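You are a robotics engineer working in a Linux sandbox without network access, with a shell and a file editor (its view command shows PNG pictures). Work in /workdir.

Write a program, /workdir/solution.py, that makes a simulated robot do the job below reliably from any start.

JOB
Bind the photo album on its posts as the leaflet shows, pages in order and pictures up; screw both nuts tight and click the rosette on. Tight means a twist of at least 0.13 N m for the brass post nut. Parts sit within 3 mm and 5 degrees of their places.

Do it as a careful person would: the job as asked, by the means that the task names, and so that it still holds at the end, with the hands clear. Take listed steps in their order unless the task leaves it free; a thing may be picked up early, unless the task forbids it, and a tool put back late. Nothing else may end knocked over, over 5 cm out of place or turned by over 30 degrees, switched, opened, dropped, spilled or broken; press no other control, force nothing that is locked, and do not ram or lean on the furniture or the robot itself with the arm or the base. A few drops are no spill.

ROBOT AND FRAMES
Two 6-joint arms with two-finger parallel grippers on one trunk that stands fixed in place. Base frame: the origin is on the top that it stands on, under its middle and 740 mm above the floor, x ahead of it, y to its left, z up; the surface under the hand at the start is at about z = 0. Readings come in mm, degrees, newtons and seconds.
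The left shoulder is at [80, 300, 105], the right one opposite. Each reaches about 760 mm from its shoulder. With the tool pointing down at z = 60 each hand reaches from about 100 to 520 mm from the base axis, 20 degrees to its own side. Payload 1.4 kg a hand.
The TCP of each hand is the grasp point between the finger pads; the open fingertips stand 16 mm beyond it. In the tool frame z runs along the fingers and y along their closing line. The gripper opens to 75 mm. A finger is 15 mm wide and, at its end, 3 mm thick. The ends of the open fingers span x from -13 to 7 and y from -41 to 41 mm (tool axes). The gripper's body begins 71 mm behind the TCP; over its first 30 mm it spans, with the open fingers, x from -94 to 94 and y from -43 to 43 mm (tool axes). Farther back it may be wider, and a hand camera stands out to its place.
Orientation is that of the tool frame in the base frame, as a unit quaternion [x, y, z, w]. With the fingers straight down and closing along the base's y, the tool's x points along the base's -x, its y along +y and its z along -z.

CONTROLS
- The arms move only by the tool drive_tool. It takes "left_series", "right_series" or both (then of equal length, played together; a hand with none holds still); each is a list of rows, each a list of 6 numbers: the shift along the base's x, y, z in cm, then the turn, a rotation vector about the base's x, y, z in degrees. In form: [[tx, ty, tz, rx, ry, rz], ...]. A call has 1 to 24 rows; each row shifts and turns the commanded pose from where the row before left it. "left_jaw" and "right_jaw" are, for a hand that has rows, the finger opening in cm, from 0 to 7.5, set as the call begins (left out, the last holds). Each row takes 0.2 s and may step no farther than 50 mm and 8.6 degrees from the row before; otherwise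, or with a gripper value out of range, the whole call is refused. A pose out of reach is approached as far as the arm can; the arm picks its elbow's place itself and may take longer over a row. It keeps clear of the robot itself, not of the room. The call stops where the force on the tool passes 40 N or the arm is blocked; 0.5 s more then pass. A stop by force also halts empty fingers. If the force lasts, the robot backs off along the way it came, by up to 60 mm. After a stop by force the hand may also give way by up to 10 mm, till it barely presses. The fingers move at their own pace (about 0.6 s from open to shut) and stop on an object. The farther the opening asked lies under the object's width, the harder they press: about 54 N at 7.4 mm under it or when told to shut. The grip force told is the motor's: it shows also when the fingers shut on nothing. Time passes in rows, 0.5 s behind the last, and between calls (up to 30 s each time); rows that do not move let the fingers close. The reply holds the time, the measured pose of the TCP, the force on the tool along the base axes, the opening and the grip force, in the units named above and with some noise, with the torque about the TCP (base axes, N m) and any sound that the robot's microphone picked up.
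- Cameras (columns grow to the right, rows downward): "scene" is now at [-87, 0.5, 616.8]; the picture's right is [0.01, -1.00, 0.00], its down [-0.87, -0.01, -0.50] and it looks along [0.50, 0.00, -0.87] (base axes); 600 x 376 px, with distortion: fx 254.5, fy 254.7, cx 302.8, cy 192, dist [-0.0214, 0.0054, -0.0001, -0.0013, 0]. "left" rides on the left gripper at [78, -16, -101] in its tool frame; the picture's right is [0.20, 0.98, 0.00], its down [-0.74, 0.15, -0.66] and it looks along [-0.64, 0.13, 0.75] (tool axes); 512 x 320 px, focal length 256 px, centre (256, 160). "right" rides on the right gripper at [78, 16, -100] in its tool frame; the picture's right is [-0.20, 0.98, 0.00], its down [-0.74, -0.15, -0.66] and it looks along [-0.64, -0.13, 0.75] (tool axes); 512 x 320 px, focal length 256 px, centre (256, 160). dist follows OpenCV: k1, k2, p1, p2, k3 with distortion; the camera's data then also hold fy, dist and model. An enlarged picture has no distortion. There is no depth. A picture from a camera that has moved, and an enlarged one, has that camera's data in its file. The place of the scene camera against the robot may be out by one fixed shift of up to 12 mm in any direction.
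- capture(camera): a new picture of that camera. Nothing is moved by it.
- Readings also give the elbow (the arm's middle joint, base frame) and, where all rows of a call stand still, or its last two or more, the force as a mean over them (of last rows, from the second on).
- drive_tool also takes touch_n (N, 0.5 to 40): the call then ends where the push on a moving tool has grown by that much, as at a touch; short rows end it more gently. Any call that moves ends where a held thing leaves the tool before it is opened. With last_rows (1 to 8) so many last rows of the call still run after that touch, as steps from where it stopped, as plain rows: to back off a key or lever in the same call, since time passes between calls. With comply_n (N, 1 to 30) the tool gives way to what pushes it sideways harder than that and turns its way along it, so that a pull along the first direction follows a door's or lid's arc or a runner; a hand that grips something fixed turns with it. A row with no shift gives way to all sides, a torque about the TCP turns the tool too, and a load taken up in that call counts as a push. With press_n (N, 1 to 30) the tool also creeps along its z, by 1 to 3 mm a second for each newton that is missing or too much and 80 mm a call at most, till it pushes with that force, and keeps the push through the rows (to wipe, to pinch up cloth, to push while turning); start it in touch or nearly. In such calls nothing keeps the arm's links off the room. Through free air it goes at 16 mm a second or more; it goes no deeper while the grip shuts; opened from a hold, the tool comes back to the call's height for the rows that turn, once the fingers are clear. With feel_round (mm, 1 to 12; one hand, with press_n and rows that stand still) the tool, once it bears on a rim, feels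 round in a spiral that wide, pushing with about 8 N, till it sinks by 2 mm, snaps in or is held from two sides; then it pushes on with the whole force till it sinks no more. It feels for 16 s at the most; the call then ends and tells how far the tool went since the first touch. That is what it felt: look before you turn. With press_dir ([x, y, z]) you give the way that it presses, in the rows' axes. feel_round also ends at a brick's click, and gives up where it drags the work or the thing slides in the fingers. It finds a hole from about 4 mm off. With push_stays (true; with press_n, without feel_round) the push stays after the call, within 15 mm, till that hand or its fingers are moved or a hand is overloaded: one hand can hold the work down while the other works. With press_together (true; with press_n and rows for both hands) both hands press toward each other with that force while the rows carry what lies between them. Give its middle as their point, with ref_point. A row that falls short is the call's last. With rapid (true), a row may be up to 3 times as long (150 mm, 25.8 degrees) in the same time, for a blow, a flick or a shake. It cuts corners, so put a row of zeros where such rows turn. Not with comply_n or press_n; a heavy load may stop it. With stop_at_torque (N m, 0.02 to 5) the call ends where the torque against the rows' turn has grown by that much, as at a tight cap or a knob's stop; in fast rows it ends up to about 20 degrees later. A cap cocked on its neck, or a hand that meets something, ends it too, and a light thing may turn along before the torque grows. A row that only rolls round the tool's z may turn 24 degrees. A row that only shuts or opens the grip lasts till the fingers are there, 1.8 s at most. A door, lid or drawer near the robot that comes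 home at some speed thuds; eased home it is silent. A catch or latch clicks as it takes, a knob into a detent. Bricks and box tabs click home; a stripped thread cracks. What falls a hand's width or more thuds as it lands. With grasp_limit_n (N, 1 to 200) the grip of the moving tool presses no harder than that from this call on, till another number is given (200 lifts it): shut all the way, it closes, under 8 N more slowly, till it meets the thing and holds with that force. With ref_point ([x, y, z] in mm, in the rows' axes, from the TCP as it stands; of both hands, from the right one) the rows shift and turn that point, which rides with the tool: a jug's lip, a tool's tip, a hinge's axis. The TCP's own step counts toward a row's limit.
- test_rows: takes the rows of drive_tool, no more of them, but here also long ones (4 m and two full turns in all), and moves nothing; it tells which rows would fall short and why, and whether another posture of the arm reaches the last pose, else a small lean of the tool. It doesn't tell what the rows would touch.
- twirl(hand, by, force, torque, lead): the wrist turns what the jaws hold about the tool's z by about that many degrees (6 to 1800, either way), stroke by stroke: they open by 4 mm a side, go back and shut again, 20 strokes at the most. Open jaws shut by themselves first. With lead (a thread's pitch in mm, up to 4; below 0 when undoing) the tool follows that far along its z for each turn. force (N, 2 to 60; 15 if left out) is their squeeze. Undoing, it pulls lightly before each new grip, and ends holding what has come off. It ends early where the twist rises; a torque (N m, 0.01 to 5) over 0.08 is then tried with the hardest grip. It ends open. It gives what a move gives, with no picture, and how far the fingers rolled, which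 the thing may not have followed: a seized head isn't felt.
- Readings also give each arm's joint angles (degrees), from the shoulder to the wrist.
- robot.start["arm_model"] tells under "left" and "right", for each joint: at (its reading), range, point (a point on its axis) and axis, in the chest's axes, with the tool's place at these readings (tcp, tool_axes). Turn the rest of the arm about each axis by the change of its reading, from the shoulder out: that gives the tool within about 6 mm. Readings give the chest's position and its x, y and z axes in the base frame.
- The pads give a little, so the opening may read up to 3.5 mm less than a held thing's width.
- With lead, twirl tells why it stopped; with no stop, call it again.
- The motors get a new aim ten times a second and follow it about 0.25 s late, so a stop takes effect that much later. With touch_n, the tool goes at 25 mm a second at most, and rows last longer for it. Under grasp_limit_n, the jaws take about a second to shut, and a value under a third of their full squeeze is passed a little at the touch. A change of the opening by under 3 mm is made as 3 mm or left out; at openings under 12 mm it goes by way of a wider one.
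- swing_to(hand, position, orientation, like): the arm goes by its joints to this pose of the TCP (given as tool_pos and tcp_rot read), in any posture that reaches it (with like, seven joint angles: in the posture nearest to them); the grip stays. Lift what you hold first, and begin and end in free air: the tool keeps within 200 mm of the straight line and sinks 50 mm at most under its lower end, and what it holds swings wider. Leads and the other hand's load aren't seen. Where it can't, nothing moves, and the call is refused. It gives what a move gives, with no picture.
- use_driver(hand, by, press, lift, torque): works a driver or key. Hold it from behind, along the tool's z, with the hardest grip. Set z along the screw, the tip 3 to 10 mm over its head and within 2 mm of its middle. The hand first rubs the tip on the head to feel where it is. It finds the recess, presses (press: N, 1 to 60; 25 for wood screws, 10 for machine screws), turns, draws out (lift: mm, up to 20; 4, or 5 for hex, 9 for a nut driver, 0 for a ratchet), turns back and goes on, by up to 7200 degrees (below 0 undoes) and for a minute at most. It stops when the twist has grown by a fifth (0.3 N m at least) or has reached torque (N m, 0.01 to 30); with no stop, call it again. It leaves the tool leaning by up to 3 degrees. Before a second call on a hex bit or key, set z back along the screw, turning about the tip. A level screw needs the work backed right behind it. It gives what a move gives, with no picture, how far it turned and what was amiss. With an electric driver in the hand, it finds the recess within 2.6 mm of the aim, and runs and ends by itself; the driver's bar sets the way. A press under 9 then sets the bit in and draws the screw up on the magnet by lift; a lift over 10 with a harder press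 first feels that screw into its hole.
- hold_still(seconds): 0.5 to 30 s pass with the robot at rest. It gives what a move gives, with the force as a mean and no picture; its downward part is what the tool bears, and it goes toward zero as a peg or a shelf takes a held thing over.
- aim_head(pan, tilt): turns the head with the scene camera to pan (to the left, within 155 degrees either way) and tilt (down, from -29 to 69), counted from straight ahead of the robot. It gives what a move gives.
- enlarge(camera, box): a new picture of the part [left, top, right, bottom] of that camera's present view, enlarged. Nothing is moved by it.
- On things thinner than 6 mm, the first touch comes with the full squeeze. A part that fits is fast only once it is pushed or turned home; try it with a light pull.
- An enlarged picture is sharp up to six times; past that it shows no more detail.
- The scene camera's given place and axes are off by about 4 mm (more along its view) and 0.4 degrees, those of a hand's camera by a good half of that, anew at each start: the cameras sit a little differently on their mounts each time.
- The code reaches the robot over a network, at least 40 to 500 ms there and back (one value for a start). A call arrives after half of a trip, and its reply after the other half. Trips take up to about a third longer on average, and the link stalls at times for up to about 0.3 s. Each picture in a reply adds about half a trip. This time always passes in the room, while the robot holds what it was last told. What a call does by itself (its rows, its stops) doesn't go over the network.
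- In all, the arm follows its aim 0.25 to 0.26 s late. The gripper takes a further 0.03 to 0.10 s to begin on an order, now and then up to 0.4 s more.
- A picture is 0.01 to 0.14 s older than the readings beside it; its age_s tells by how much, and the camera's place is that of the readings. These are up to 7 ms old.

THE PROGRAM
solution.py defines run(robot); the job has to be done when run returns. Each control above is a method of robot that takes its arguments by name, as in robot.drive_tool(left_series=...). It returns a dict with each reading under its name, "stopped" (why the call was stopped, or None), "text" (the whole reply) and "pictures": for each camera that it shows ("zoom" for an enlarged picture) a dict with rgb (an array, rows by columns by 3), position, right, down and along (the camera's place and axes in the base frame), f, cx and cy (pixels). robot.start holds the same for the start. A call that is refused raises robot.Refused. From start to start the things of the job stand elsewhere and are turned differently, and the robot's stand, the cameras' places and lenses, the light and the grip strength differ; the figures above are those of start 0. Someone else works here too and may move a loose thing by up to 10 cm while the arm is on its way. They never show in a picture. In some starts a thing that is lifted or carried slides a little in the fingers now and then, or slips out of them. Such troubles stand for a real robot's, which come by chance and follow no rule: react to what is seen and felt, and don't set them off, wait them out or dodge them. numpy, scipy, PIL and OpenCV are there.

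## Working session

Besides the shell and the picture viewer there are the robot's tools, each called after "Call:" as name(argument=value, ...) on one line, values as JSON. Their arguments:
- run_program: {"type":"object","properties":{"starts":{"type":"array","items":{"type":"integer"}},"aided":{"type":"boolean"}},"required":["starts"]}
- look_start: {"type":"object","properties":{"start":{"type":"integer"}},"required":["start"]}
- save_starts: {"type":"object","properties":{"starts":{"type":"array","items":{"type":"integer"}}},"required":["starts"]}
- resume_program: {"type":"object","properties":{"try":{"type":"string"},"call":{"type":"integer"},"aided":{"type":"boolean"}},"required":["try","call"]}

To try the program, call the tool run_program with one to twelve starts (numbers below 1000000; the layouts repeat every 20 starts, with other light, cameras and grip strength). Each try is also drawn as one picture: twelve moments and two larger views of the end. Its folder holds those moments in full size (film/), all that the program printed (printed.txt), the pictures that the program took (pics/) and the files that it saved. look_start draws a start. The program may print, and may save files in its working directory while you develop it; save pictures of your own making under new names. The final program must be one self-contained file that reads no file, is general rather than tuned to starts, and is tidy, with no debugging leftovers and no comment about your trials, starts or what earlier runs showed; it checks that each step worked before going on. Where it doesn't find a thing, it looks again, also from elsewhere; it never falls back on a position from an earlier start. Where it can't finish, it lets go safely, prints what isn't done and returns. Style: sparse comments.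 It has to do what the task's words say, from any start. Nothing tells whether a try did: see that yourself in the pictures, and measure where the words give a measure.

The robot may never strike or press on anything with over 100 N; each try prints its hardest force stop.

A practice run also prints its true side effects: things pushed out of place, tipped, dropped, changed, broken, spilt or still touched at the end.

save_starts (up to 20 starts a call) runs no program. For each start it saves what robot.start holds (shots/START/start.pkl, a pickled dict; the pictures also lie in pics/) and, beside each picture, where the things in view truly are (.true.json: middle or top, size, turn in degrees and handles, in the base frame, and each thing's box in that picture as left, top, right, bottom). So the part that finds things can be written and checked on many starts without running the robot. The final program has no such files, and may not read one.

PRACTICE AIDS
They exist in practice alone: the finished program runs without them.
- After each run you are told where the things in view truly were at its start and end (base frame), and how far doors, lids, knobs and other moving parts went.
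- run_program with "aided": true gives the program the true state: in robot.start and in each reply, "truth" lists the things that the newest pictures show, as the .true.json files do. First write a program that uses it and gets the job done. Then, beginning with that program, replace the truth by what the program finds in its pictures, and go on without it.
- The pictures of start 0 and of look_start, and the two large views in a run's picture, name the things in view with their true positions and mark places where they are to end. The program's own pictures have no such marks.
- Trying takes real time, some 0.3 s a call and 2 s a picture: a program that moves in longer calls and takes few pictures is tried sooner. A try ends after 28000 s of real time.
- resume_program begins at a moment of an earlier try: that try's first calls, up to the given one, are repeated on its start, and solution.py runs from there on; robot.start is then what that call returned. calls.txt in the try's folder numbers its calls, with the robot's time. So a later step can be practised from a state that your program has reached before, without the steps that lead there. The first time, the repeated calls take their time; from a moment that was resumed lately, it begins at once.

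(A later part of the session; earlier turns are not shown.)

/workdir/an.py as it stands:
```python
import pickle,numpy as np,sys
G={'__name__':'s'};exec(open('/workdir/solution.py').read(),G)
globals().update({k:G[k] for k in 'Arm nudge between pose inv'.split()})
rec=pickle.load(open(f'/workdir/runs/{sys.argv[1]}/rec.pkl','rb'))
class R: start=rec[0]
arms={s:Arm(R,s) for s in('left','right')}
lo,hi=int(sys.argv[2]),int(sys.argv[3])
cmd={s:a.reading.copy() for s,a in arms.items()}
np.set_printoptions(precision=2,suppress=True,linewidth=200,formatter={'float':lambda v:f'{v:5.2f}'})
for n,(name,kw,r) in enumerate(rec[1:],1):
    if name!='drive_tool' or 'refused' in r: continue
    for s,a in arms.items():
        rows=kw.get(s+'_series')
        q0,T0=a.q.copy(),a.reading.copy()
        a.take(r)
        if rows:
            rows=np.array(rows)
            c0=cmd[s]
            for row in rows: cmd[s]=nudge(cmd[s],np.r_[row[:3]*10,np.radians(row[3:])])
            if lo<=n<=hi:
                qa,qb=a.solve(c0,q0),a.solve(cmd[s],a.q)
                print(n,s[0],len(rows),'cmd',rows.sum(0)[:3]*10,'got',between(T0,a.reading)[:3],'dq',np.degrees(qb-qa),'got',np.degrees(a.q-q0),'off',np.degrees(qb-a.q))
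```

```bash
cd /workdir; cat src/7_fit.py; cat src/9_run.py
```

```text
SNUG, TIGHT, FIRM = 0.1, 0.13, 0.28


class Binder(Handler):
    """Screws the nuts down and clicks the rosette on. Places 0 and 1 are the posts, place 2 is the stud."""

    def target(self, k):
        if k < 2:
            return carry(self.posts.T, (*POSTS[k], POST_TOP))
        return carry(self.stack[-1].T, (*STUD, thickness('cover') + STUD_HEIGHT))

    def over(self, k, yaw, height):
        """The upright tool pose that has the held part's underside that high over a post or the stud."""
        R = pointing(yaw)
        return shift(*(self.target(k) + height * UP - carry(R, self.hold[:3, 3]))) @ R

    def anchor(self, arm, others=()):
        """Corrects a hand's pose by its own view of the cover; gives the view, or None."""
        cover = self.stack[-1]
        view = arm.look(np.vstack([around(cover, 3), carry(arm.T, block((-25, 25), (-25, 25), (0, 25)))]))
        for nut in self.fitted:
            view.hide(nut.points(), 2)
        clear = view.clear.copy()
        if arm.load:
            view.hide(Thing(arm.load.kind, arm.T @ self.hold).points(), 4)
        fit = Fit([view], [cover, *others], {view.camera: spread((3, 3, 2), 0.3)}, (5, 2, 1, 1))
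        view.clear = clear
        DBG.log('   anchor', between(arm.T @ arm.seat(), view.camera.T) * DEG, fit.count())  #dbg
        if not fit.holds(hits=45, share=0.27):
            return None
        arm.fix = view.camera.T @ inv(arm.T @ arm.seat()) @ arm.fix
        return view

    def from_side(self, arm, points):
        view = self.other(arm).look(points, 6)
        view.camera = self.eye
        arm.mask(view)
        return view

    def track_round(self, arm, thing, k):
        """Measures the held part against the album with both hands' cameras."""
        for reach in (2.5, 4, 6):
            own, point = self.anchor(arm), self.target(k)
            thing.T = arm.T @ self.hold
            if own is not None:
                side = self.from_side(arm, np.vstack([around(thing, 12), point]))
                side.hide(point + lathe([(3, 0), (3, -12)], n=8), 1)
                fit = Fit([own, side], [thing], {thing: spread(2, 2 if k < 2 else 0.3)}, (reach, 2, 1, 1))
                DBG.log('   track', between(arm.T @ self.hold, thing.T) * DEG, fit.count(thing, own), fit.count(thing, side), 'in hand', carry(inv(arm.T), middle(thing)), 'miss', thing.p - point, 'lean', lean(thing.T), arm.force)  #dbg
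                if all(fit.holds(thing, view, 8, 0.25) for view in (own, side)):
                    self.hold = inv(arm.T) @ thing.T
                    return thing.p - point
            arm.rest()
        raise Trouble(f'the {thing.kind} is not seen in the fingers')

    def aside(self, arm, yaw):
        """A pose to wait at, out of the watching cameras' way."""
        T = shift(*self.target(2)[:2] + (0, 170 * arm.sign), HOVER)
        return max((arm.within_reach(T @ pointing(yaw + a)) for a in (0, 20, 40, 60)), key=lambda P: min(2.5, arm.room(arm.solve(P))))

    def put_on(self, arm, thing, k, depth):
        """Lines the held part up over a post or the stud and slides it on that far."""
        yaw = max((-105, -90, -120, -135, -75), key=lambda a: min(4, *(arm.room(arm.solve(self.over(k, a, h))) for h in (0, 16))))
        arm.travel(self.aside(arm, yaw))
        self.watch(self.other(arm))
        self.sight_posts(arm)
        arm.travel(hover(self.over(k, yaw, 0)))
        self.placer = arm
        pushes = 0
        for i in range(24):
            miss = self.track_round(arm, thing, k)
            if miss[2] < -depth:
                return
            if miss[2] < 4 and np.linalg.norm(miss[:2]) < (0.7 + 0.04 * i if miss[2] > -1.5 else 2) and pushes < 4:
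                pushes, gain, height = pushes + 1, 0.5, min(miss[2], 1) - 3.5
            else:
                pushes, gain, height = 0, 0.8, 2.5
            arm.slide(between(arm.T, self.over(k, yaw, height)) * [gain, gain, 1, 1, 1, 0], pace=4)
        raise Trouble(f'the {thing.kind} does not go on')

    def at_post(self, arm, k, yaw):
        """The tool pose that has the pads on a nut on post k, leaning outward if the arm's reach asks for that."""
        top = self.target(k)
        across = np.cross(unit((top - arm.pivots[0]) * [1, 1, 0]), UP)
        for angle in np.radians(np.arange(0, 10, 0.5)):
            T = pose(top, turn(across * angle)) @ pointing(yaw) @ shift(2, 0, -11.5 if k < 2 else -14)
            if arm.room(arm.solve(T)) > 2.5:
                break
        return T

    def arc(self, arm, k, end, step):
        start = end + (heading(arm.T) - end) % 360 - 180
        start -= 360 * round((start - arm.bearing(self.target(k))) / 360)
        return [self.at_post(arm, k, yaw) for yaw in np.linspace(start, end, int(abs(end - start) / step) + 2)]

    def depth(self, arm, thing, k):
        """How far a part's underside is below the tip of its post or stud; 0 if it isn't seen there."""
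        tip = self.target(k)
        view = self.from_side(arm, tip + block(*[(-25, 25)] * 3))
        play, across = spread((0.3, 0.3, 3), 0.2), unit(np.cross(UP, tip - view.camera.p))
        play[:3, :3] += 4 * np.outer(across, across)
        found = []
        for down in (3, 5.5, 8, 10.5):
            thing.T = pose(tip - down * UP, thing.T[:3, :3])
            found.append((Fit([view], [thing], {thing: play}, (5, 2, 1)).count(), thing.T))
        (hits, share), thing.T = max(found, key=lambda f: f[0])
        DBG.log('depth', thing.p - tip, (hits, share), [f[0][0] for f in found], DBG.truth(self.robot, thing.kind))  #dbg
        return (tip[2] - thing.p[2]) * (hits >= 20 and share >= 0.27)

    def regrip(self, arm, nut, k, yaw, squeeze, look=False):
        arm.trace(self.arc(arm, k, yaw, 23), rapid=True)
        for _ in range(2):
            if look:
                self.anchor(arm, [nut])
            if apart(arm.T, self.at_post(arm, k, yaw))[0] > 1.5:
                arm.move(self.at_post(arm, k, yaw), within=1.5)
            arm.jaw(0, grasp_limit_n=squeeze)
            DBG.log('regrip', between(self.at_post(arm, k, yaw), arm.T) * DEG, arm.gap, arm.force)  #dbg
            if abs(arm.gap + 1 - 2 * RADIUS['nut']) < 3:
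                return
            arm.jaw(40)
            look = True
        raise Trouble('the fingers do not find the nut on its post')

    def wind(self, arm, k, yaw, torque, drop):
        """Turns the gripped nut clockwise to that yaw or till the twist reaches the torque, and lets go."""
        fast = torque <= SNUG
        poses = self.arc(arm, k, yaw, 15 if fast else 3)
        poses = [shift(z=-drop * i / len(poses)) @ T for i, T in enumerate(poses)]
        stop = arm.trace(poses, catch_up=False, rapid=fast, stop_at_torque=torque)['stopped'] or ''
        DBG.log('wind', torque, stop[:60], heading(arm.T) % 360 - 180, between(poses[-1], arm.T)[:3], arm.gap, arm.force, arm.twist)  #dbg
        arm.jaw(40)
        return stop

    def tighten(self, arm, nut, k):
        """Short pulls under the hardest grip, till two of them meet the torque. A weak grip slips before FIRM."""
        ahead, met = arm.bearing(self.target(k)), 0
        for torque in (FIRM,) * 5 + (TIGHT + 0.05,) * 3:
            self.regrip(arm, nut, k, ahead + 70, 200, True)
            met += 'torque' in self.wind(arm, k, ahead + 40, torque, 0)
            if met == 2:
                return True
        return False

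    def screw(self, arm, nut, k):
        """Runs a nut down in long strokes under a light grip and tightens it."""
        ahead, drop = arm.bearing(self.target(k)), 1.0
        arm.jaw(40)
        for stroke in range(32):
            self.regrip(arm, nut, k, ahead + 95, 25, stroke == 0)
            if self.wind(arm, k, ahead - 95, SNUG, drop) and self.tighten(arm, nut, k):
                break
            if stroke % 3 == 2:
                drop = 3.0 if 0 < self.depth(arm, nut, k) < 7 else 1.0
        else:
            raise Trouble('a nut does not come tight')
        arm.move(arm.within_reach(shift(z=24) @ arm.T))
        if self.depth(arm, nut, k) < 9:
            raise Trouble('a nut is tight but not down on the cover')

    def resume(self, arm, kind, k):
        """The part that an earlier go has left on a post or the stud, with the open fingers round it; or None."""
        yaw = arm.bearing(self.target(k)) - 60
        arm.travel(self.aside(arm, yaw), 45)
        self.watch(self.other(arm))
        self.sight_posts(arm)
        thing = Thing(kind, np.eye(4))
        if self.depth(arm, thing, k) < 2:
            return None
        T = self.at_post(arm, k, yaw)
        arm.travel(arm.above(T))
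        self.anchor(arm, [thing])
        arm.move(T, within=1.5)
        return thing

    def mount(self, kind, k):
        """Gets a round part on its post or stud with the nearer arm, and leaves the hand there."""
        arm = self.nearer(self.posts)
        thing = self.resume(arm, kind, k) if self.placer and not arm.load else None
        if thing is None:
            thing = arm.load or self.fetch(kind, arm)
            DBG.save(self)  #dbg
            self.put_on(arm, thing, k, 5 if k < 2 else 3.5)
        return arm, thing

    def fit_nut(self, k):
        arm, nut = self.mount('nut', k)
        self.screw(arm, nut, k)
        self.fitted.append(nut)

    def click_on(self):
        """Presses the rosette on its stud a little harder each time, till it snaps."""
        arm, rosette = self.mount('rosette', 2)
        if not (arm.load or arm.grip(rosette, 2 * RADIUS['rosette'])):
            raise Trouble('the fingers do not find the rosette on its stud')
        aim = arm.T[2, 3]
        for _ in range(16):
            reply, aim = arm.slide(np.r_[0, 0, -2, 0, 0, 0], pace=2), aim - 2
            DBG.log('press', arm.T[:3, 3], lean(arm.T), arm.force)  #dbg
            snapped = 'snap' in str(reply.get('heard'))
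            if snapped or reply['stopped'] or arm.force[2] > 34:
                break
        if not reply['stopped']:
            arm.slide(np.r_[0, 0, max(0, arm.T[2, 3] - aim - 3), 0, 0, 0], pace=4)
        arm.release()
        arm.slide(np.r_[0, 0, 25, 0, 0, 0])
        if self.depth(arm, rosette, 2) < (4.5 if snapped else 6.6):
            raise Trouble('the rosette has not clicked on')
        self.fitted.append(rosette)

    def engaged(self, arm):
        """Whether the round part in a hand is on its post or stud, so that a pull would lift the album."""
        if not arm.load or arm.load.kind not in RADIUS:
            return False
        miss = (arm.T @ self.hold)[:3, 3] - self.target(len(self.fitted))
        return np.linalg.norm(miss[:2]) < 3 and miss[2] < -2.5

    def lift_clear(self, arm):
        arm.rest()
        if self.engaged(arm) or (not arm.load and arm.gap < 60):
            arm.release()
        arm.rise()

    def fold_away(self, arm):
        if arm.load:
            arm.put_back()
            self.placer = None
        arm.park()

    def recover(self, keep):
        """Gets both hands clear. Unless it is to be kept for another go, a held part goes back to where it lay."""
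        arms = sorted(self.arms, key=lambda a: (bool(a.load), -np.linalg.norm(a.T[:3, 3] - (self.posts.p if self.posts else 0))))
        for action, arm in product((self.lift_clear, self.fold_away), arms):
            try:
                if action == self.lift_clear or not (keep and arm.load):
                    action(arm)
            except (Trouble, self.robot.Refused) as trouble:
                print(f'While clearing the {arm.side} hand: {trouble}.')

    def work(self):
        steps = [('finding the album', self.survey), ('finding the small parts', self.scan)]
        steps += [(f'calibrating the {arm.side} arm', self.calibrate, arm) for arm in self.arms]
        steps += [(f'the {kind} part', self.add, kind) for kind in LEAFLET]
        steps += [('the first nut', self.fit_nut, 0), ('the second nut', self.fit_nut, 1), ('the rosette', self.click_on)]
        failures = 0
        while self.done < len(steps) and failures < 6:
            DBG.save(self)  #dbg
            name, step, *arguments = steps[self.done]
            try:
                step(*arguments)
                self.done, failures, self.disturbed, self.placer = self.done + 1, 0, False, None
            except (Trouble, self.robot.Refused) as trouble:
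                print(f'Trouble with {name}: {trouble}.')
                DBG.log('TROUBLE', traceback.format_exc()[-600:])  #dbg
                failures, self.disturbed = failures + 1, True
                self.recover(keep=failures % 2)
        self.recover(keep=False)
        print('Not done: ' + ', '.join(step[0] for step in steps[self.done:]) + '.' if self.done < len(steps) else 'The album is bound.')


def run(robot):
    job = DBG.load(robot)  #dbg
    if job: return job.work()  #dbg
    Binder(robot).work()
```

```bash
cd /workdir; cat src/1_geom.py src/3_arm.py
```

```text
"""Binds the photo album: threads pages, spacers and cover on the posts, screws both nuts down, clicks the rosette on.

Lengths are in mm, poses are 4 x 4 matrices in the base frame. A flat part's origin is the middle of its
underside, with x toward its holes; a round part's origin is the middle of its underside, with z as its axis.
"""
from functools import lru_cache
from itertools import product

import cv2
import numpy as np
from scipy.spatial.transform import Rotation

LEAFLET = ['blue', 'spacer', 'yellow', 'spacer', 'pink', 'spacer', 'green', 'spacer', 'orange', 'spacer', 'cover']
TABLE, MAT, RAILS = 0.0, 9.0, 19.0
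POSTS = np.array([[20.0, -50.0], [20.0, 50.0]])
POST_TOP, SHOULDER = 56.0, 44.5
STUD, STUD_HEIGHT = np.array([-7.0, 0.0]), 6.0
FINGERTIP = 16.0
UP = np.array([0.0, 0.0, 1.0])


class Trouble(Exception):
    pass


def unit(v):
    return v / (np.linalg.norm(v, axis=-1, keepdims=True) + 1e-12)


def turn(vector):
    return cv2.Rodrigues(np.asarray(vector, float))[0]


def turn_of(R):
    return Rotation.from_matrix(R[:3, :3]).as_rotvec()


def pose(p=(0, 0, 0), R=np.eye(3)):
    T = np.eye(4)
    T[:3, :3], T[:3, 3] = R, p
    return T


def spin(x=0.0, y=0.0, z=0.0):
    return pose(R=turn(np.radians([x, y, z])))


def shift(x=0.0, y=0.0, z=0.0):
    return pose((x, y, z))


def inv(T):
    return pose(-T[:3, :3].T @ T[:3, 3], T[:3, :3].T)


def carry(T, points):
    return np.asarray(points, float) @ T[:3, :3].T + T[:3, 3]


def nudge(T, d):
    """Shifts a pose by d[:3] and turns it about its own origin by d[3:], both in base axes."""
    return pose(T[:3, 3] + d[:3], turn(d[3:]) @ T[:3, :3])


def between(A, B):
    return np.r_[B[:3, 3] - A[:3, 3], turn_of(B[:3, :3] @ A[:3, :3].T)]


def apart(A, B):
    d = between(A, B)
    return np.linalg.norm(d[:3]), np.degrees(np.linalg.norm(d[3:]))


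def heading(T):
    return np.degrees(np.arctan2(T[1, 0], T[0, 0]))


def lean(T):
    return np.degrees(np.arccos(np.clip(T[2, 2], -1, 1)))


def level(T):
    return shift(*T[:3, 3]) @ spin(z=heading(T))


def pointing(yaw, tilt=0.0):
    """Tool orientation: fingers down, turned by yaw, then tilted about the closing line (below 0 lowers the camera)."""
    return spin(z=yaw) @ spin(y=180) @ spin(y=tilt)


def spread(mm, degrees):
    """Covariance of a pose from its standard deviations."""
    return np.diag(np.r_[np.ones(3) * mm, np.radians(np.ones(3) * degrees)] ** 2)


def block(*ranges):
    return np.array(list(product(*ranges)), float)


def lathe(profile, at=(0, 0), n=32):
    a = np.arange(n) * 2 * np.pi / n
    return np.vstack([np.c_[at[0] + r * np.cos(a), at[1] + r * np.sin(a), np.full(n, z)] for r, z in profile])


JOINTS = [0, 1, 3, 4, 5, 6]
HAND_SEAT = np.array([4.2, 0, -1.2])
APEX = np.array([[2.0, -39.3, 17.0], [2.0, 39.3, 17.0]])
CAMERA = np.vstack([block((55, 100), (-42, 42), (-85, -135)), block((-10,), (-20, 20), (-110, -150))])
FLANKS = block((-96, -60), (-43, 43), (-51, -101)), np.vstack([block((55,), (-42, 42), (-85, -135)), block((98,), (-42, 42), (-106, -135))])
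TIP = block((-7, 3.5), (0,), (16.5,))
TUCKED = np.radians([0, -15, 112, 66, 90, 0])
HOVER, CRAMPED = 98.0, 145.0


def hover(T):
    return shift(z=HOVER - T[2, 3]) @ T


def fingertips(gap):
    return np.vstack([TIP + (0, y, 0) for y in (-gap / 2, gap / 2)])


def gripper(gap):
    """Convex pieces of a hand, in its tool frame."""
    pieces = []
    for side in (-1, 1):
        h = gap / 2
        knee = np.vstack([block((-30, 5), (h,), (-10,)), block((-28, 3), (h + 9,), (-10,))])
        tip = block((-7, 4), (h, h + 3), (17,))
        root = np.vstack([block((-60, 8), (h,), (-62,)), block((-60,), (h,), (-37,)), block((-60, 3), (h + 29,), (-62, -48))])
        pieces += [np.vstack([knee, tip]) * [1, side, 1], np.vstack([knee, root]) * [1, side, 1]]
    return pieces + [block((-80, 12), (-50, 50), (-56, -95)), block((-80, -9), (-36, 36), (-95, -190))]


@lru_cache
def skin(gap):
    """Points all over a hand with its camera."""
    t = np.linspace(0, 1, 9)[:, None, None, None]
    pieces = gripper(gap) + list(FLANKS)
    return np.unique(np.vstack([(piece[:, None] * t + piece * (1 - t)).reshape(-1, 3) for piece in pieces]).round(1), axis=0)


class Arm:
    """One arm, with a model of how its true pose differs from its readings, learnt from its camera.

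    The error terms are: joint offsets (6), sag under gravity (6), the place of the arm's foot (6),
    the camera's seat on the hand (6) and the hand's seat on the wrist (3).
    """

    def __init__(self, robot, side):
        self.robot, self.side, self.sign = robot, side, 1 if side == 'left' else -1
        model, chest = robot.start['arm_model'][side], np.array(robot.start['chest position'])
        self.zero, self.limits = np.radians(model['at'])[JOINTS], np.radians(model['range'])[JOINTS]
        self.pivots, self.axes = np.array(model['point'])[JOINTS] + chest, unit(np.array(model['axis'])[JOINTS])
        self.home = pose(model['tcp'] + chest, Rotation.from_matrix(np.array(model['tool_axes']).T).as_matrix())
        self.errors = np.r_[np.zeros(18), -HAND_SEAT, np.zeros(3), HAND_SEAT]
        self.doubt = np.diag(np.r_[np.radians([2.5] * 6 + [0, 0.1, 0.1, 0.4, 0.8, 0]), [6, 6, 3], np.radians([0.3] * 3),
                                   [2.8, 2.2, 2.8], np.radians([0.25] * 3), [1.5] * 3] ** 2)
        self.take(robot.start)
        picture = robot.start['pictures'][side]
        self.mount = inv(self.reading) @ picture_pose(picture)
        self.lens = picture['f'], np.array([picture['cx'], picture['cy']]), np.array(picture['rgb'].shape[1::-1])
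        self.cast, self.fix, self.origin, self.views = np.zeros(2), np.eye(4), np.zeros(3), 0
        self.load = self.source = None

    def take(self, reply):
        side = self.side
        self.reading = pose(reply[side + '_tool_pos'], Rotation.from_quat(reply[side + '_tcp_rot']).as_matrix())
        self.q = np.radians(reply[side + '_joint angles'])[JOINTS]
        self.gap, self.force = reply[side + '_finger_gap'], np.array(reply[side + '_force'])
        self.twist = reply[side + '_torque'][2]
        return reply

    def chain(self, q):
        T, pivots, axes = np.eye(4), np.zeros((6, 3)), np.zeros((6, 3))
        for i in range(6):
            pivots[i], axes[i] = carry(T, self.pivots[i]), T[:3, :3] @ self.axes[i]
            R = turn(self.axes[i] * (q[i] - self.zero[i]))
            T = T @ pose(self.pivots[i] - R @ self.pivots[i], R)
        return T @ self.home, pivots, axes

    def warp(self, q, errors=None):
        """What has to be put before a read pose to give the true one."""
        errors = self.errors if errors is None else errors
        T, pivots, axes = self.chain(q)
        centres = np.vstack([(pivots[1:4] + pivots[2:5]) / 2, pivots[5], (2 * pivots[5] + T[:3, 3]) / 3])
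        weights = np.array([0.015, 0.010, 0.0045, 0.004, 0.009])
        torque = np.array([(np.cross(UP, centres - pivots[i]) @ axes[i] * weights)[max(i - 1, 0):].sum() for i in range(6)])
        bent = self.chain(q + errors[:6] + errors[6:12] * (torque - [0, 8.5, 5.8, 0, 0, 0]))[0]
        foot = shift(*self.pivots[0])
        return nudge(foot, errors[12:18]) @ inv(foot) @ bent @ shift(*errors[24:27]) @ inv(T)

    def seat(self, errors=None):
        return nudge(self.mount, (self.errors if errors is None else errors)[18:24])

    @property
    def T(self):
        return self.fix @ self.warp(self.q) @ self.reading

    def learn(self, residual, noise):
        """Kalman update of the error terms from a function that gives what a measurement misses by."""
        r = residual(self.errors)
        J = np.array([(r - residual(self.errors + 1e-4 * e)) / 1e-4 for e in np.eye(len(self.errors))]).T
        gain = self.doubt @ J.T @ np.linalg.inv(J @ self.doubt @ J.T + noise)
        self.errors = self.errors + gain @ r
        self.doubt = self.doubt - gain @ J @ self.doubt
        self.origin = (self.warp(self.zero) @ self.home - self.home)[:3, 3]

    def learn_camera(self, T, cov):
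        DBG.log('cam', self.side, 'miss', between(self.warp(self.q) @ self.reading, T @ inv(self.seat())) * [1, 1, 1, 57.3, 57.3, 57.3], 'sd', np.sqrt(np.diag(cov))[:3])  #dbg
        self.learn(lambda e: between(self.warp(self.q, e) @ self.reading @ self.seat(e), T), cov + spread(0.8, 0.2))
        self.fix = T @ inv(self.warp(self.q) @ self.reading @ self.seat())
        self.views += 1

    def learn_fingers(self, views):
        """Finds the open fingertips, which stay put while the background changes, and so the camera's seat."""
        f, centre, _ = self.lens
        light = cv2.resize(np.mean([v.rgb.mean(2) for v in views], 0), None, fx=4, fy=4, interpolation=cv2.INTER_CUBIC)

        def expected(errors):
            q = carry(inv(self.seat(errors)), APEX)
            return q[:, :2] / q[:, 2:] * f + centre

        tips = []
        for u, v in (expected(self.errors) * 4).astype(int):
            patch = light[v - 64:v + 80, u - 64:u + 64]
            dark, bright = np.percentile(patch[-30:], 8), np.median(patch[:30])
            count, labels = cv2.connectedComponents((patch < 0.55 * dark + 0.45 * bright).astype(np.uint8))
            rows, columns = np.nonzero(labels == 1 + np.bincount(labels[-1], minlength=count + 1)[1:].argmax())
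            if bright < 1.3 * dark or len(rows) < 500 or rows.min() < 4:
                return False
            tips.append([(u - 63.5 + columns[rows < rows.min() + 10].mean()) / 4, (v - 64 + rows.min()) / 4])
        miss = np.array(tips) - expected(self.errors)
        DBG.log('fingers', self.side, miss.ravel())  #dbg
        if (np.abs(miss[0] - miss[1]) > (12, 4)).any():
            return False
        self.learn(lambda e: (tips - expected(e)).ravel(), np.eye(4) * 0.5 ** 2)
        return True

    def joints(self, T, q):
        """The joint angles near q that give a pose by the arm's plain geometry, or None."""
        for _ in range(30):
            at, pivots, axes = self.chain(q)
            miss = between(at, T) * [1, 1, 1, 200, 200, 200]
            if np.abs(miss).max() < 0.01:
                return q
            J = np.vstack([np.cross(axes, at[:3, 3] - pivots).T, 200 * axes.T])
            d = np.linalg.solve(J.T @ J + 20 * np.eye(6), J.T @ miss)
            q = np.clip(q + d * min(1, 0.5 / np.abs(d).max()), self.limits[:, 0] - 0.3, self.limits[:, 1] + 0.3)
        return None

    def solve(self, T, seed=None):
        """Joint readings that put the tool truly at T, or None."""
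        q = np.radians([self.bearing(T[:3, 3]) * self.axes[0, 2], 15, 100, 60, 90, 0]) if seed is None else seed
        for _ in range(2):
            q = None if q is None else self.joints(inv(self.warp(q)) @ T, q)
        return q

    def bearing(self, point):
        x, y, _ = point - self.pivots[0]
        return np.degrees(np.arctan2(y, x))

    def span(self, point):
        return np.linalg.norm((point - self.pivots[0])[:2])

    def room(self, q):
        """Degrees left to a stretched elbow or a joint limit: of the readings, or the hard one just beyond it."""
        def margin(q, beyond):
            if q is None:
                return -90.0
            return np.degrees(min(np.r_[q - self.limits[:, 0], self.limits[:, 1] - q].min() + beyond, (q[2] - 0.3) / 2))

        room = margin(q, 0)
        if room < 0:
            return room
        return min(room, margin(self.joints(shift(*-self.origin) @ self.warp(q) @ self.chain(q)[0], q), 0.035))

    def within_reach(self, T):
        """The pose, drawn in toward the arm's foot as far as that is needed."""
        inward = unit((self.pivots[0] - T[:3, 3]) * [1, 1, 0])
        for mm in range(0, 100, 8):
            if self.room(self.solve(shift(*inward * mm) @ T)) > 2.5:
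                return shift(*inward * mm) @ T
        return T

    def above(self, T):
        """A pose to hover at over another: within reach, and clear of the arm's own foot."""
        away = unit((T[:3, 3] - self.pivots[0]) * [1, 1, 0])
        return self.within_reach(shift(*away * max(0, CRAMPED - self.span(T[:3, 3]))) @ hover(T))

    def rows(self, poses):
        steps = [between(a, b) for a, b in zip([self.reading] + poses[:-1], poses)]
        return [[float(v) for v in np.r_[d[:3] / 10, np.degrees(d[3:])]] for d in steps]

    def drive(self, rows, jaw=None, **options):
        if jaw is not None:
            options[self.side + '_jaw'] = float(np.clip(jaw, 0, 75)) / 10
            self.load = None
        for i in range(0, len(rows), 24):
            reply = self.take(self.robot.drive_tool(**{self.side + '_series': rows[i:i + 24]}, **options))
            DBG.reply(self, reply)  #dbg
            if self.load and self.gap < 6:
                lost, self.load = self.load, None
                raise Trouble(f'the {lost.kind} part slipped out of the fingers')
            if reply['stopped'] or 'out of reach' in reply['text']:
                break
        return reply

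    def reach(self, readings, jaw=None, **options):
        """Drives through read poses. If something holds the hand up, the command is taken back to where it got."""
        reply = self.drive(self.rows(readings), jaw, **options)
        mm, degrees = apart(self.reading, readings[-1])
        if mm > 7 or degrees > 2.5: DBG.log('short', self.side, mm, degrees, self.force)  #dbg
        if (mm > 16 or degrees > 5) and not reply['stopped'] and 'out of reach' not in reply['text']:
            self.slide(between(readings[-1], self.reading))
            raise Trouble(f'the {self.side} hand is held up')
        return reply

    def rest(self):
        return self.take(self.robot.hold_still(seconds=0.5))

    def jaw(self, opening, **options):
        return self.drive([[0.0] * 6] * 2, opening, **options)

    def grip(self, thing, width):
        """Shuts the fingers on a part and tells by their opening whether they have it."""
        self.jaw(0, grasp_limit_n=40)
        DBG.log('gripped', thing.kind, self.gap, self.force)  #dbg
        if abs(self.gap + 1 - width) < 4:
            self.load, self.source = thing, self.T
        return self.load is thing

    def release(self):
        self.jaw(self.gap + 16)

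    def rise(self):
        if self.T[2, 3] < HOVER - 5:
            self.move(self.above(self.T))

    def set_down(self, T):
        """Lowers what the fingers hold to a tool pose, or till it touches, and leaves it there."""
        self.move(shift(z=14) @ T, pace=20)
        self.move(shift(z=6) @ T, pace=4)
        self.slide(np.r_[0, 0, T[2, 3] - 1.5 - self.T[2, 3], 0, 0, 0], pace=2, touch_n=10)
        DBG.log('set down', between(T, self.T) * DEG, self.force)  #dbg
        self.release()
        self.rest()
        self.rise()

    def put_back(self):
        self.travel(self.above(self.source))
        self.set_down(shift(z=1) @ self.source)

    def follow(self, way, jaw=None, **options):
        """Moves the command through a series of shifts and turns (base axes), each counted from where it stands."""
        back = self.warp(self.q)[:3, :3].T
        steps = np.diff(np.vstack([way, way[-1], way[-1]]), axis=0, prepend=0)
        return self.drive(np.c_[steps[:, :3] @ back.T / 10, np.degrees(steps[:, 3:] @ back.T)].tolist(), jaw, **options)

    def slide(self, d, pace=15.0, jaw=None, **options):
        n = int(max(1, np.ceil(np.linalg.norm(d[:3]) / pace), np.ceil(np.degrees(np.linalg.norm(d[3:])) / 6)))
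        return self.follow(np.outer(np.arange(1, n + 1) / n, d), jaw, **options)

    def sway(self, d, width, phase):
        """Like `slide`, but the last millimetres down are slow and the hand swings through its line to all sides."""
        t = np.arange(1, 23) / 22
        quick, angle = np.minimum(1, 5 * t), 1.5 * np.pi * t + phase
        swing = width * np.sin(11 * np.pi * t)
        return self.follow(np.outer(quick, d) + np.c_[swing * np.cos(angle), swing * np.sin(angle), 6.5 * (quick - t), np.zeros((22, 3))])

    def move(self, T, pace=15.0, jaw=None, within=None, **options):
        """Takes the tool straight to a true pose; with `within`, corrects till it rests that near."""
        for _ in range(1 if within is None else 4):
            goal = inv(self.fix) @ T
            q = self.solve(goal, self.q)
            if q is None:
                raise Trouble('a pose is out of reach')
            d = between(self.reading, inv(self.warp(q)) @ goal)
            n = int(max(1, np.ceil(np.linalg.norm(d[:3]) / pace), np.ceil(np.degrees(np.linalg.norm(d[3:])) / 6)))
            reply = self.reach([nudge(self.reading, d * min(1, (i + 1) / n)) for i in range(n + 1)], jaw, **options)
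            mm, degrees = apart(self.T, T)
            if reply['stopped'] or within is None or (mm < within and degrees < within) or self.force[2] > 12:
                break
        return reply

    def trace(self, poses, jaw=None, catch_up=True, **options):
        """Takes the tool through true poses; without `catch_up` only by their steps, as suits a hand that is held."""
        q, readings = self.q, []
        for T in poses:
            q = self.solve(inv(self.fix) @ T, q)
            if q is None:
                raise Trouble('a pose is out of reach')
            readings.append(inv(self.warp(q)) @ inv(self.fix) @ T)
        rows = np.array(self.rows(readings))
        return self.drive((rows[1:] + catch_up * rows[0] / len(rows[1:])).tolist(), jaw, **options)

    def path(self, q):
        qs = [self.q + (q - self.q) * t for t in np.linspace(0, 1, 200)]
        poses = [self.chain(k)[0] for k in qs]
        cost = np.cumsum([0] + [max(mm / 38, degrees / 7) for mm, degrees in map(apart, poses[:-1], poses[1:])])
        n = int(np.ceil(cost[-1])) + 1
        marks = np.r_[0.5, np.ones(n - 2), 0.5].cumsum() / (n - 1) if n > 2 else np.arange(1, n + 1) / n
        low = min(poses[0][2, 3], poses[-1][2, 3])
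        poses = [self.chain(self.q + (q - self.q) * t)[0] for t in np.interp(marks * cost[-1], cost, np.linspace(0, 1, 200))]
        return [shift(z=max(0, low - T[2, 3])) @ T for T in poses]

    def allows(self, poses):
        """Asks the robot whether the tool gets to the first pose and on through the others without meeting it."""
        qs = [self.solve(T) for T in poses]
        if any(q is None for q in qs):
            return False
        way = self.path(qs[0])
        way = way[::-1][::len(way) // 12 + 1][::-1] + [self.chain(q)[0] for q in qs[1:]]
        try:
            return 'fall short' not in self.robot.test_rows(**{self.side + '_series': self.rows(way)})['text']
        except self.robot.Refused:
            return False

    def sweep(self, q, jaw=None):
        """Takes the joints evenly to these readings."""
        self.fix = np.eye(4)
        for _ in range(3):
            reply = self.reach(self.path(q), jaw)
            if reply['stopped']:
                raise Trouble(f'the {self.side} arm was stopped on its way: {reply["stopped"]}')
            if apart(self.reading, self.chain(q)[0])[0] < 15 and np.abs(self.q - q).max() < 0.1:
                return
        raise Trouble(f'the {self.side} arm does not get where it should')

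    def travel(self, T, jaw=None):
        q = self.solve(T)
        if self.room(q) < 0:
            raise Trouble('a pose is out of reach')
        if (self.outward() > 40 and self.outward(q) < 30) or (self.load and not self.allows([T])):
            self.park(20)
        self.sweep(q, jaw)

    def outward(self, q=None):
        return np.degrees((self.q if q is None else q)[0]) * self.axes[0, 2] * self.sign

    def park(self, degrees=20):
        """Folds the arm over its foot, turned outward."""
        q = TUCKED.copy()
        q[0] = np.radians(degrees) * self.axes[0, 2] * self.sign
        if np.abs(self.q - q).max() < 0.05:
            return
        if np.abs(self.q - q)[1:3].max() > 0.3 and degrees > self.outward() + 25:
            self.sweep(np.r_[self.q[0] + (q[0] - self.q[0]) * 0.2, q[1:]])
        self.sweep(q)

    def look(self, points=None, most=4.0):
        """A view from this hand's camera, enlarged on the points if there are any."""
        if points is None:
            picture = self.robot.capture(camera=self.side)['pictures'][self.side]
        else:
            box = frame(self.T @ self.seat(), *self.lens, points, most)
            picture = self.robot.enlarge(camera=self.side, box=box)['pictures']['zoom']
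        self.reading = picture_pose(picture) @ inv(self.mount)
        view = View(picture, Thing('camera', self.T @ self.seat()), self.cast)
        self.mask(view, 2 if points is None else 4)
        return view

    def mask(self, view, margin=4):
        T = self.T
        foreign = np.linalg.norm(view.camera.p - carry(T, self.mount[:3, 3])) > 40
        for piece in gripper(self.gap) + [CAMERA] * int(foreign):
            view.hide(carry(T, piece), margin)

    def aimed(self, point, azimuth, elevation, distance):
        """The tool pose whose camera looks at a point from that side."""
        seat = self.seat()
        x, _, z = seat[:3, 2]
        tilt = np.degrees(np.arcsin(min(1, np.sin(np.radians(elevation)) / np.hypot(x, z))) - np.arctan2(z, -x))
        axis = (pointing(0, tilt) @ seat)[:3, 2]
        T = pointing(azimuth + 180 - np.degrees(np.arctan2(axis[1], axis[0])), tilt)
        return shift(*(point - carry(T @ seat, (0, 0, distance)))) @ T
```

```bash
cd /workdir; cat src/4_job.py; cat /tmp/c2.py; echo ------; cat /tmp/cmp.py; echo -----; cat /tmp/an.py; cat sub.py
```

```text
LYING = spread((8, 8, 0.05), (0.02, 0.02, 6))
BOARD = ((-154, 208), (-282, 282))


def around(thing, margin):
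    points = thing.points()
    return block(*zip(points.min(0) - margin, points.max(0) + margin))


class Job:
    def __init__(self, robot):
        self.robot, self.head = robot, Head(robot)
        self.arms = [Arm(robot, 'left'), Arm(robot, 'right')]
        self.loose, self.stack, self.rounds, self.fitted = [], [], [], []
        self.back = self.posts = self.board = self.fixtures = None
        self.hold = self.eye = self.placer = self.berth = None
        self.disturbed, self.done = False, 0

    def other(self, arm):
        return self.arms[1 - self.arms.index(arm)]

    def nearer(self, thing):
        return min(self.arms, key=lambda arm: arm.span(thing.p))

    def landmarks(self):
        return self.loose + [self.stack[-1] if self.stack else self.back, self.posts]

    def inside_mat(self, point):
        """How far inside the mat's edge a point lies."""
        x, y, _ = carry(inv(self.board), point)
        return min(x - BOARD[0][0], BOARD[0][1] - x, y - BOARD[1][0], BOARD[1][1] - y)

    def heights(self, *without):
        """A plan of how high things stand on and round the board, in cells of 2 mm, each thing with a margin."""
        things = [t for t in self.loose + self.stack + self.rounds + self.fitted + [self.posts] if t not in without]
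        plan = np.zeros((500, 700), np.float32)
        for points in sorted(self.fixtures + [carry(t.T, p) for t in things for _, p in t.shapes], key=lambda p: p[:, 2].max()):
            hull = cv2.convexHull(self.cells(points)[:, ::-1].copy())
            cv2.fillConvexPoly(plan, hull, points[:, 2].max())
            cv2.polylines(plan, [hull], True, points[:, 2].max(), 2)
        x, y = np.mgrid[-500:500:2, -700:700:2]
        leaflet, neighbours = 1.6 * (x - BOARD[0][1]) + 5, 45.0 * (np.abs(y) > BOARD[1][1] + 30)
        return np.maximum(plan, np.maximum(leaflet, neighbours))

    def cells(self, points):
        return np.clip(carry(inv(self.board), points)[:, :2] / 2 + (250, 350), 0, (499, 699)).round().astype(np.int32)

    def clearance(self, plan, T, hand):
        """By how much the points of a hand stay over the plan; its body is given more room than its fingers."""
        points = carry(T, hand)
        return (points[:, 2] - plan[tuple(self.cells(points).T)] - (2 + np.abs(hand[:, 0]) / 20) * (hand[:, 2] < -20)).min()

    def confirm(self, thing, views, play=spread((8, 8, 8), (0.5, 0.5, 6))):
        """Fits a rough find in an enlarged scene picture and tells whether it is what it seemed."""
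        view = next((v for v in views if v.sees(around(thing, 6)).all()), None)
        if view is None:
            view = self.head.look(around(thing, 12))
            views.append(view)
        fit = Fit([view], [thing], {thing: play}, (6, 3, 1.5, 1))
        DBG.log('confirm', thing.kind, thing.p, heading(thing.T), fit.count(), fit.edges[0].holes)  #dbg
        return fit.holds(share=0.55) and (thing.kind == 'back' or max(fit.edges[0].holes, default=0) > 0.4)

    def lay(self, thing, z):
        """Slides a flat part along the scene camera's line of sight till it lies level at that height."""
        eye = self.head.camera.p
        thing.T = shift(*(eye + (thing.p - eye) * (z - eye[2]) / (thing.p[2] - eye[2]))) @ spin(z=heading(thing.T))

    def survey(self):
        """Finds the album and the flat parts, and corrects the scene camera by their known sizes."""
        for arm in self.arms:
            arm.park(80)
        for pan in (12, 35, -15):
            self.head.aim(pan, 55)
            xs, ys = (150, 560), (-330 + 8 * (pan - 12), 600 + 8 * (pan - 12))
            wide = self.head.look(block(xs, ys, (MAT,)))
            self.head.cast[:] = colour_cast(wide, xs, ys)
            views, self.loose = [], []
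            self.back = next((t for t in spot_flat(wide, 'back', xs, ys, MAT, 4) if self.has_posts(t, views)), None)
            if self.back is None:
                continue
            xs, ys = self.back.p[0] + np.array([-220, 200]), self.back.p[1] + np.array([-300, 300])
            wide = self.head.look(block(xs, ys, (MAT,)))
            for kind in sorted(set(LEAFLET)):
                for thing in spot_flat(wide, kind, xs, ys, RAILS, LEAFLET.count(kind) + 3):
                    wanted = sum(t.kind == kind for t in self.loose) < LEAFLET.count(kind)
                    if wanted and np.linalg.norm(thing.p - self.back.p) > 40 and self.confirm(thing, views):
                        self.loose.append(thing)
            if len(self.loose) >= 6:
                break
        else:
            raise Trouble('the album and its parts were not found')
        things = self.loose + [self.back]
        for thing in things:
            self.lay(thing, MAT if thing is self.back else RAILS)
        was = self.head.camera.T  #dbg
        Fit(views, things, {self.head.camera: spread((0.1, 0.1, 10), (0.5, 0.5, 0.01)), **{t: LYING for t in things}}, (3, 2, 1, 1))
        self.posts = Thing('posts', self.back.T.copy())
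        self.board = shift(z=-self.back.p[2]) @ level(self.back.T)
        self.fixtures = [carry(self.board, block(*BOARD, (MAT,))), carry(self.board, block((-37, 37), (-84, 84), (RAILS,)))]
        if len(self.loose) < len(LEAFLET):
            self.review()
        for thing in (t for t in self.loose if not t.astray):
            w = max(15, half_width(thing.kind) - 3)
            self.fixtures += [carry(thing.T, block((-w, w), (y - 4, y + 4), (0,))) for y in (-44, 44)]
        DBG.log('head', between(was, self.head.camera.T) * [1, 1, 1, 57.3, 57.3, 57.3], 'cast', self.head.cast)  #dbg
        for t in things + [self.posts]: DBG.log(t.kind, t.p, heading(t.T))  #dbg

    def review(self):
        """Checks that the loose flat parts still lie where they did, and looks for those that are missing."""
        wanted = LEAFLET[len(self.stack):]
        xs, ys = self.back.p[0] + np.array([-260, 210]), self.back.p[1] + np.array([-340, 340])
        for degrees in (80, 20):
            for arm in self.arms:
                arm.park(degrees)
            views = []
            self.loose = [t for t in self.loose if not t.astray and self.confirm(t, views, spread((1, 1, 0.05), (0.02, 0.02, 1)))]
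            wide = self.head.look(block(xs, ys, (MAT,)))
            for kind in sorted(set(wanted)):
                for thing in (t for z in (RAILS, MAT + 40) for t in spot_flat(wide, kind, xs, ys, z, 8)):
                    same = [t for t in self.loose if t.kind == kind]
                    if len(same) >= wanted.count(kind):
                        break
                    if self.confirm(thing, views, spread((10, 10, 15), (8, 8, 6))):
                        if all(np.linalg.norm((thing.p - t.p)[:2]) > 8 for t in same + [t for t in self.stack + [self.back] if HUES[t.kind] == HUES[kind]]):
                            thing.astray = lean(thing.T) > 3 or abs(thing.p[2] - RAILS) > 4
                            if not thing.astray:
                                self.lay(thing, RAILS)
                            self.loose.append(thing)
                            DBG.log('astray', kind, thing.p, heading(thing.T), lean(thing.T), DBG.truth(self.robot, kind))  #dbg
            if len(self.loose) == len(wanted):
                return

    def has_posts(self, back, views):
        if not self.confirm(back, views):
            return False
        view = self.head.look(around(Thing('posts', back.T), 25))
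        brass = likeness(view.colours(view.rgb), 'posts').astype(np.float32)
        near = block(np.arange(-3, 4), np.arange(-3, 4), POST_TOP - np.arange(2, 9)).reshape(49, 7, 3)
        for T in (back.T, back.T @ spin(z=180)):
            DBG.log('brass', [view.sample(brass, view.project(carry(T, near + (x, y, 0)))[0]).mean(1).max() for x, y in POSTS])  #dbg
            if all(view.sample(brass, view.project(carry(T, near + (x, y, 0)))[0]).mean(1).max() > 0.5 for x, y in POSTS):
                back.T = T
                return True
        return False

    def unslip(self, view, things):
        """The parts lie parallel, so a camera's fit can slip along them; this tries other places on that line."""
        first, found = view.camera.T, []
        for y in (0, 12, -12, 24, -24, 36, -36):
            view.camera.T = shift(*self.board[:3, 1] * y) @ first
            hits, share = Fit([view], things, {view.camera: spread(10, 3)}, (7, 3, 1.5)).count()
            found.append((hits, view.camera.T))
            if share > 0.72 or hits < 60:
                break
        view.camera.T = max(found, key=lambda f: f[0])[1]

    def locate(self, arm, view, without=None):
        """Finds the true pose of a hand's camera from the things in its view, and lets the arm learn from it."""
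        things = [t for t in self.landmarks() if t is not without]
        camera, guess = view.camera, view.camera.T
        for search in ([9, 13] if arm.views == 0 else [0, 4]):
            camera.T = guess
            if search:
                swing_camera(view, things, search)
            rough = search or arm.views < 4
            if rough:
                Fit([view], things, {camera: spread(10, 3)}, (10, 6, 3))
            if arm.views < 4:
                self.unslip(view, things)
            fit = Fit([view], things, {camera: spread(5, 1.5) if rough else spread(2, 0.5)})
            DBG.log('locate', arm.side, search, fit.count())  #dbg
            if fit.holds(hits=100, share=0.45 if arm.views else 0.62):
                arm.learn_camera(camera.T, fit.covariance(camera))
                return True
        camera.T = guess
        return False

    def calibrate(self, arm):
        self.other(arm).park()
        views = []
        for x, y, yaw, tilt in ((0, 150, 90, -10), (-20, 90, 50, 0), (-60, 200, 10, -20), (10, 130, 105, 5), (-90, 100, 60, -30), (40, 160, 90, -25)):
            y = arm.sign * np.clip(arm.sign * self.back.p[1] + y, 10, 400)
            T = shift(self.back.p[0] + x, y, 135) @ pointing(-arm.sign * yaw, tilt)
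            for _ in range(4):
                if arm.room(arm.solve(T)) > 3:
                    arm.travel(T, 75)
                    view = arm.look()
                    if not views:
                        arm.cast[:] = colour_cast(view, self.back.p[0] + np.array([-150, 180]), self.back.p[1] + np.array([-270, 270]))
                    self.locate(arm, view)
                    views.append(view)
                    break
                T = shift(-25, 0, -5) @ T
        if arm.views < 2:
            raise Trouble(f'the {arm.side} hand camera does not recognise the board')
        arm.learn_fingers(views)
        DBG.log('errors', arm.side, np.degrees(arm.errors[:6]), arm.errors[12:15], arm.errors[18:21], arm.errors[24:], 'cast', arm.cast)  #dbg
from an import *
_,Rn=pickle.load(open('/tmp/hk/052_start89.pkl','rb'))
for r in Rn:
    if r['view']['n'] in (726,737,739):
        v=unpack(r['view']); c=middle(Thing('nut',r['T'])); p=Patch(v,'nut',c)
        axis_of([p],'nut',c,(48,90))
        for a in (unit(np.array([-0.71,0.23,0.67])),UP):
            t=round_part('nut',c,a); print('  ',a,round(unit(v.camera.p-c)@a,2),round(p.match(t,8)[0],1),p.match(t,8)[1],round(p.shows_top(t),2))
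        best=max(((p.shows_top(round_part('nut',c,(spin(z=b)@spin(y=48))[:3,2])),b,p.match(round_part('nut',c,(spin(z=b)@spin(y=48))[:3,2]),8)[0]) for b in range(0,360,6))); print('   best face',np.round(best,1))
------
from an import *
import io,contextlib
O={'__name__':'sol'};exec(compile(open('/tmp/sol_old.py').read(),'old','exec'),O)
from multiprocessing import Pool
def work(f):
    cv2.setNumThreads(1)
    run=f[8:-4]; _,Rn=pickle.load(open(f,'rb')); out=[]
    if run.endswith('94'): Rn=Rn[:16]
    for i,r in enumerate(Rn):
        c=middle(Thing(r['kind'],r['T'])); l=lean(r['T'])
        leans=((48,90) if r['kind']=='nut' else (90,))
        if min(abs(l-a) for a in (0,180,90,132)+leans)>1.5: leans=range(20,170,14)
        prev=[q for q in Rn[:i] if q['kind']==r['kind'] and np.linalg.norm(middle(Thing(q['kind'],q['T']))-c)<16][::-1][:r['nviews']-1][::-1]
        for chain in ([r],prev+[r])[:1+bool(prev)]:
            views=[unpack(q['view']) for q in chain]
            with contextlib.redirect_stdout(io.StringIO()):
                new=axis_of([Patch(v,r['kind'],c) for v in views],r['kind'],c,leans)
                old=O['axis_of']([O['Patch'](v,r['kind'],c) for v in views],r['kind'],c,leans)
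            out.append((run,r['view']['n'],r['kind'],len(chain),len(leans)>3,r['T'][:3,2],old,new,Patch(views[-1],r['kind'],c).rgb[35:146,35:146]))
    return out
if __name__=='__main__':
    res=sum(Pool(2).map(work,sorted(glob.glob('/tmp/hk/*.pkl')),1),[]); pickle.dump(res,open('/tmp/cmp.pkl','wb'))
    ch=[r for r in res if r[6]@r[7]<0.95]; print(len(res),len(ch)); ims=[]
    for i,r in enumerate(ch):
        print(i,r[0][-2:],r[1],r[2][:3],'views',r[3],'any'*r[4],'run',r[5].round(1),'old',r[6].round(1),'new',r[7].round(1))
        im=np.clip(r[8][...,::-1]*1.3,0,255).astype('u1').copy(); cv2.putText(im,str(i),(1,12),0,0.45,(255,255,255),1); ims.append(im)
    ims+=[ims[0]*0]*(-len(ims)%14); cv2.imwrite('/tmp/m.png',np.vstack([np.hstack(ims[k:k+14]) for k in range(0,len(ims),14)]))
-----
import pickle,glob,numpy as np,sys
G={'__name__':'sol'};exec(compile(open('/workdir/solution.py').read(),'solution.py','exec'),G); globals().update({k:v for k,v in G.items() if k[0]!='_'})
def unpack(p):
    v=View(dict(rgb=p['rgb'],f=p['f'],cx=p['centre'][0],cy=p['centre'][1]),Thing('camera',p['T'].copy()),p['cast']); v.clear=p['clear'].astype(np.float32); v.n=p['n']; return v
if __name__=='__main__':
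  for f in sorted(glob.glob('/tmp/hk/*.pkl')):
    A,_=pickle.load(open(f,'rb')); out=[]
    for a in A:
        res=[]
        for mask,reach in ((0,(5,2,1,1)),(1,(5,2,1,1)),(1,(2,1,1))):
            v=unpack(a['view']); things=[Thing(k,T) for k,T in a['things']]
            if mask and a['held']: v.hide(Thing(*a['held']).points(),6)
            fit=Fit([v],things,{v.camera:spread((3,3,2),0.3)},reach)
            res.append((fit.count()[0],round(fit.count()[1],2),round(float((v.camera.p-a['view']['T'][:3,3])@v.camera.T[:3,2]),1)))
        out.append((a['view']['n'],res))
    bad=[o for o in out if np.ptp([r[2] for r in o[1]])>1.2]
    print(f[8:-4],len(out),'min share',min(max(r[1] for r in o[1]) for o in out),'sd range',np.std([[r[2] for r in o[1]] for o in out],0).round(2))
    for o in bad[:7]: print('    ',o)
def sub(f,a,b):
    f='/workdir/src/'+f
    s=open(f).read(); assert s.count(a)==1,(f,s.count(a),a); open(f,'w').write(s.replace(a,b))
```

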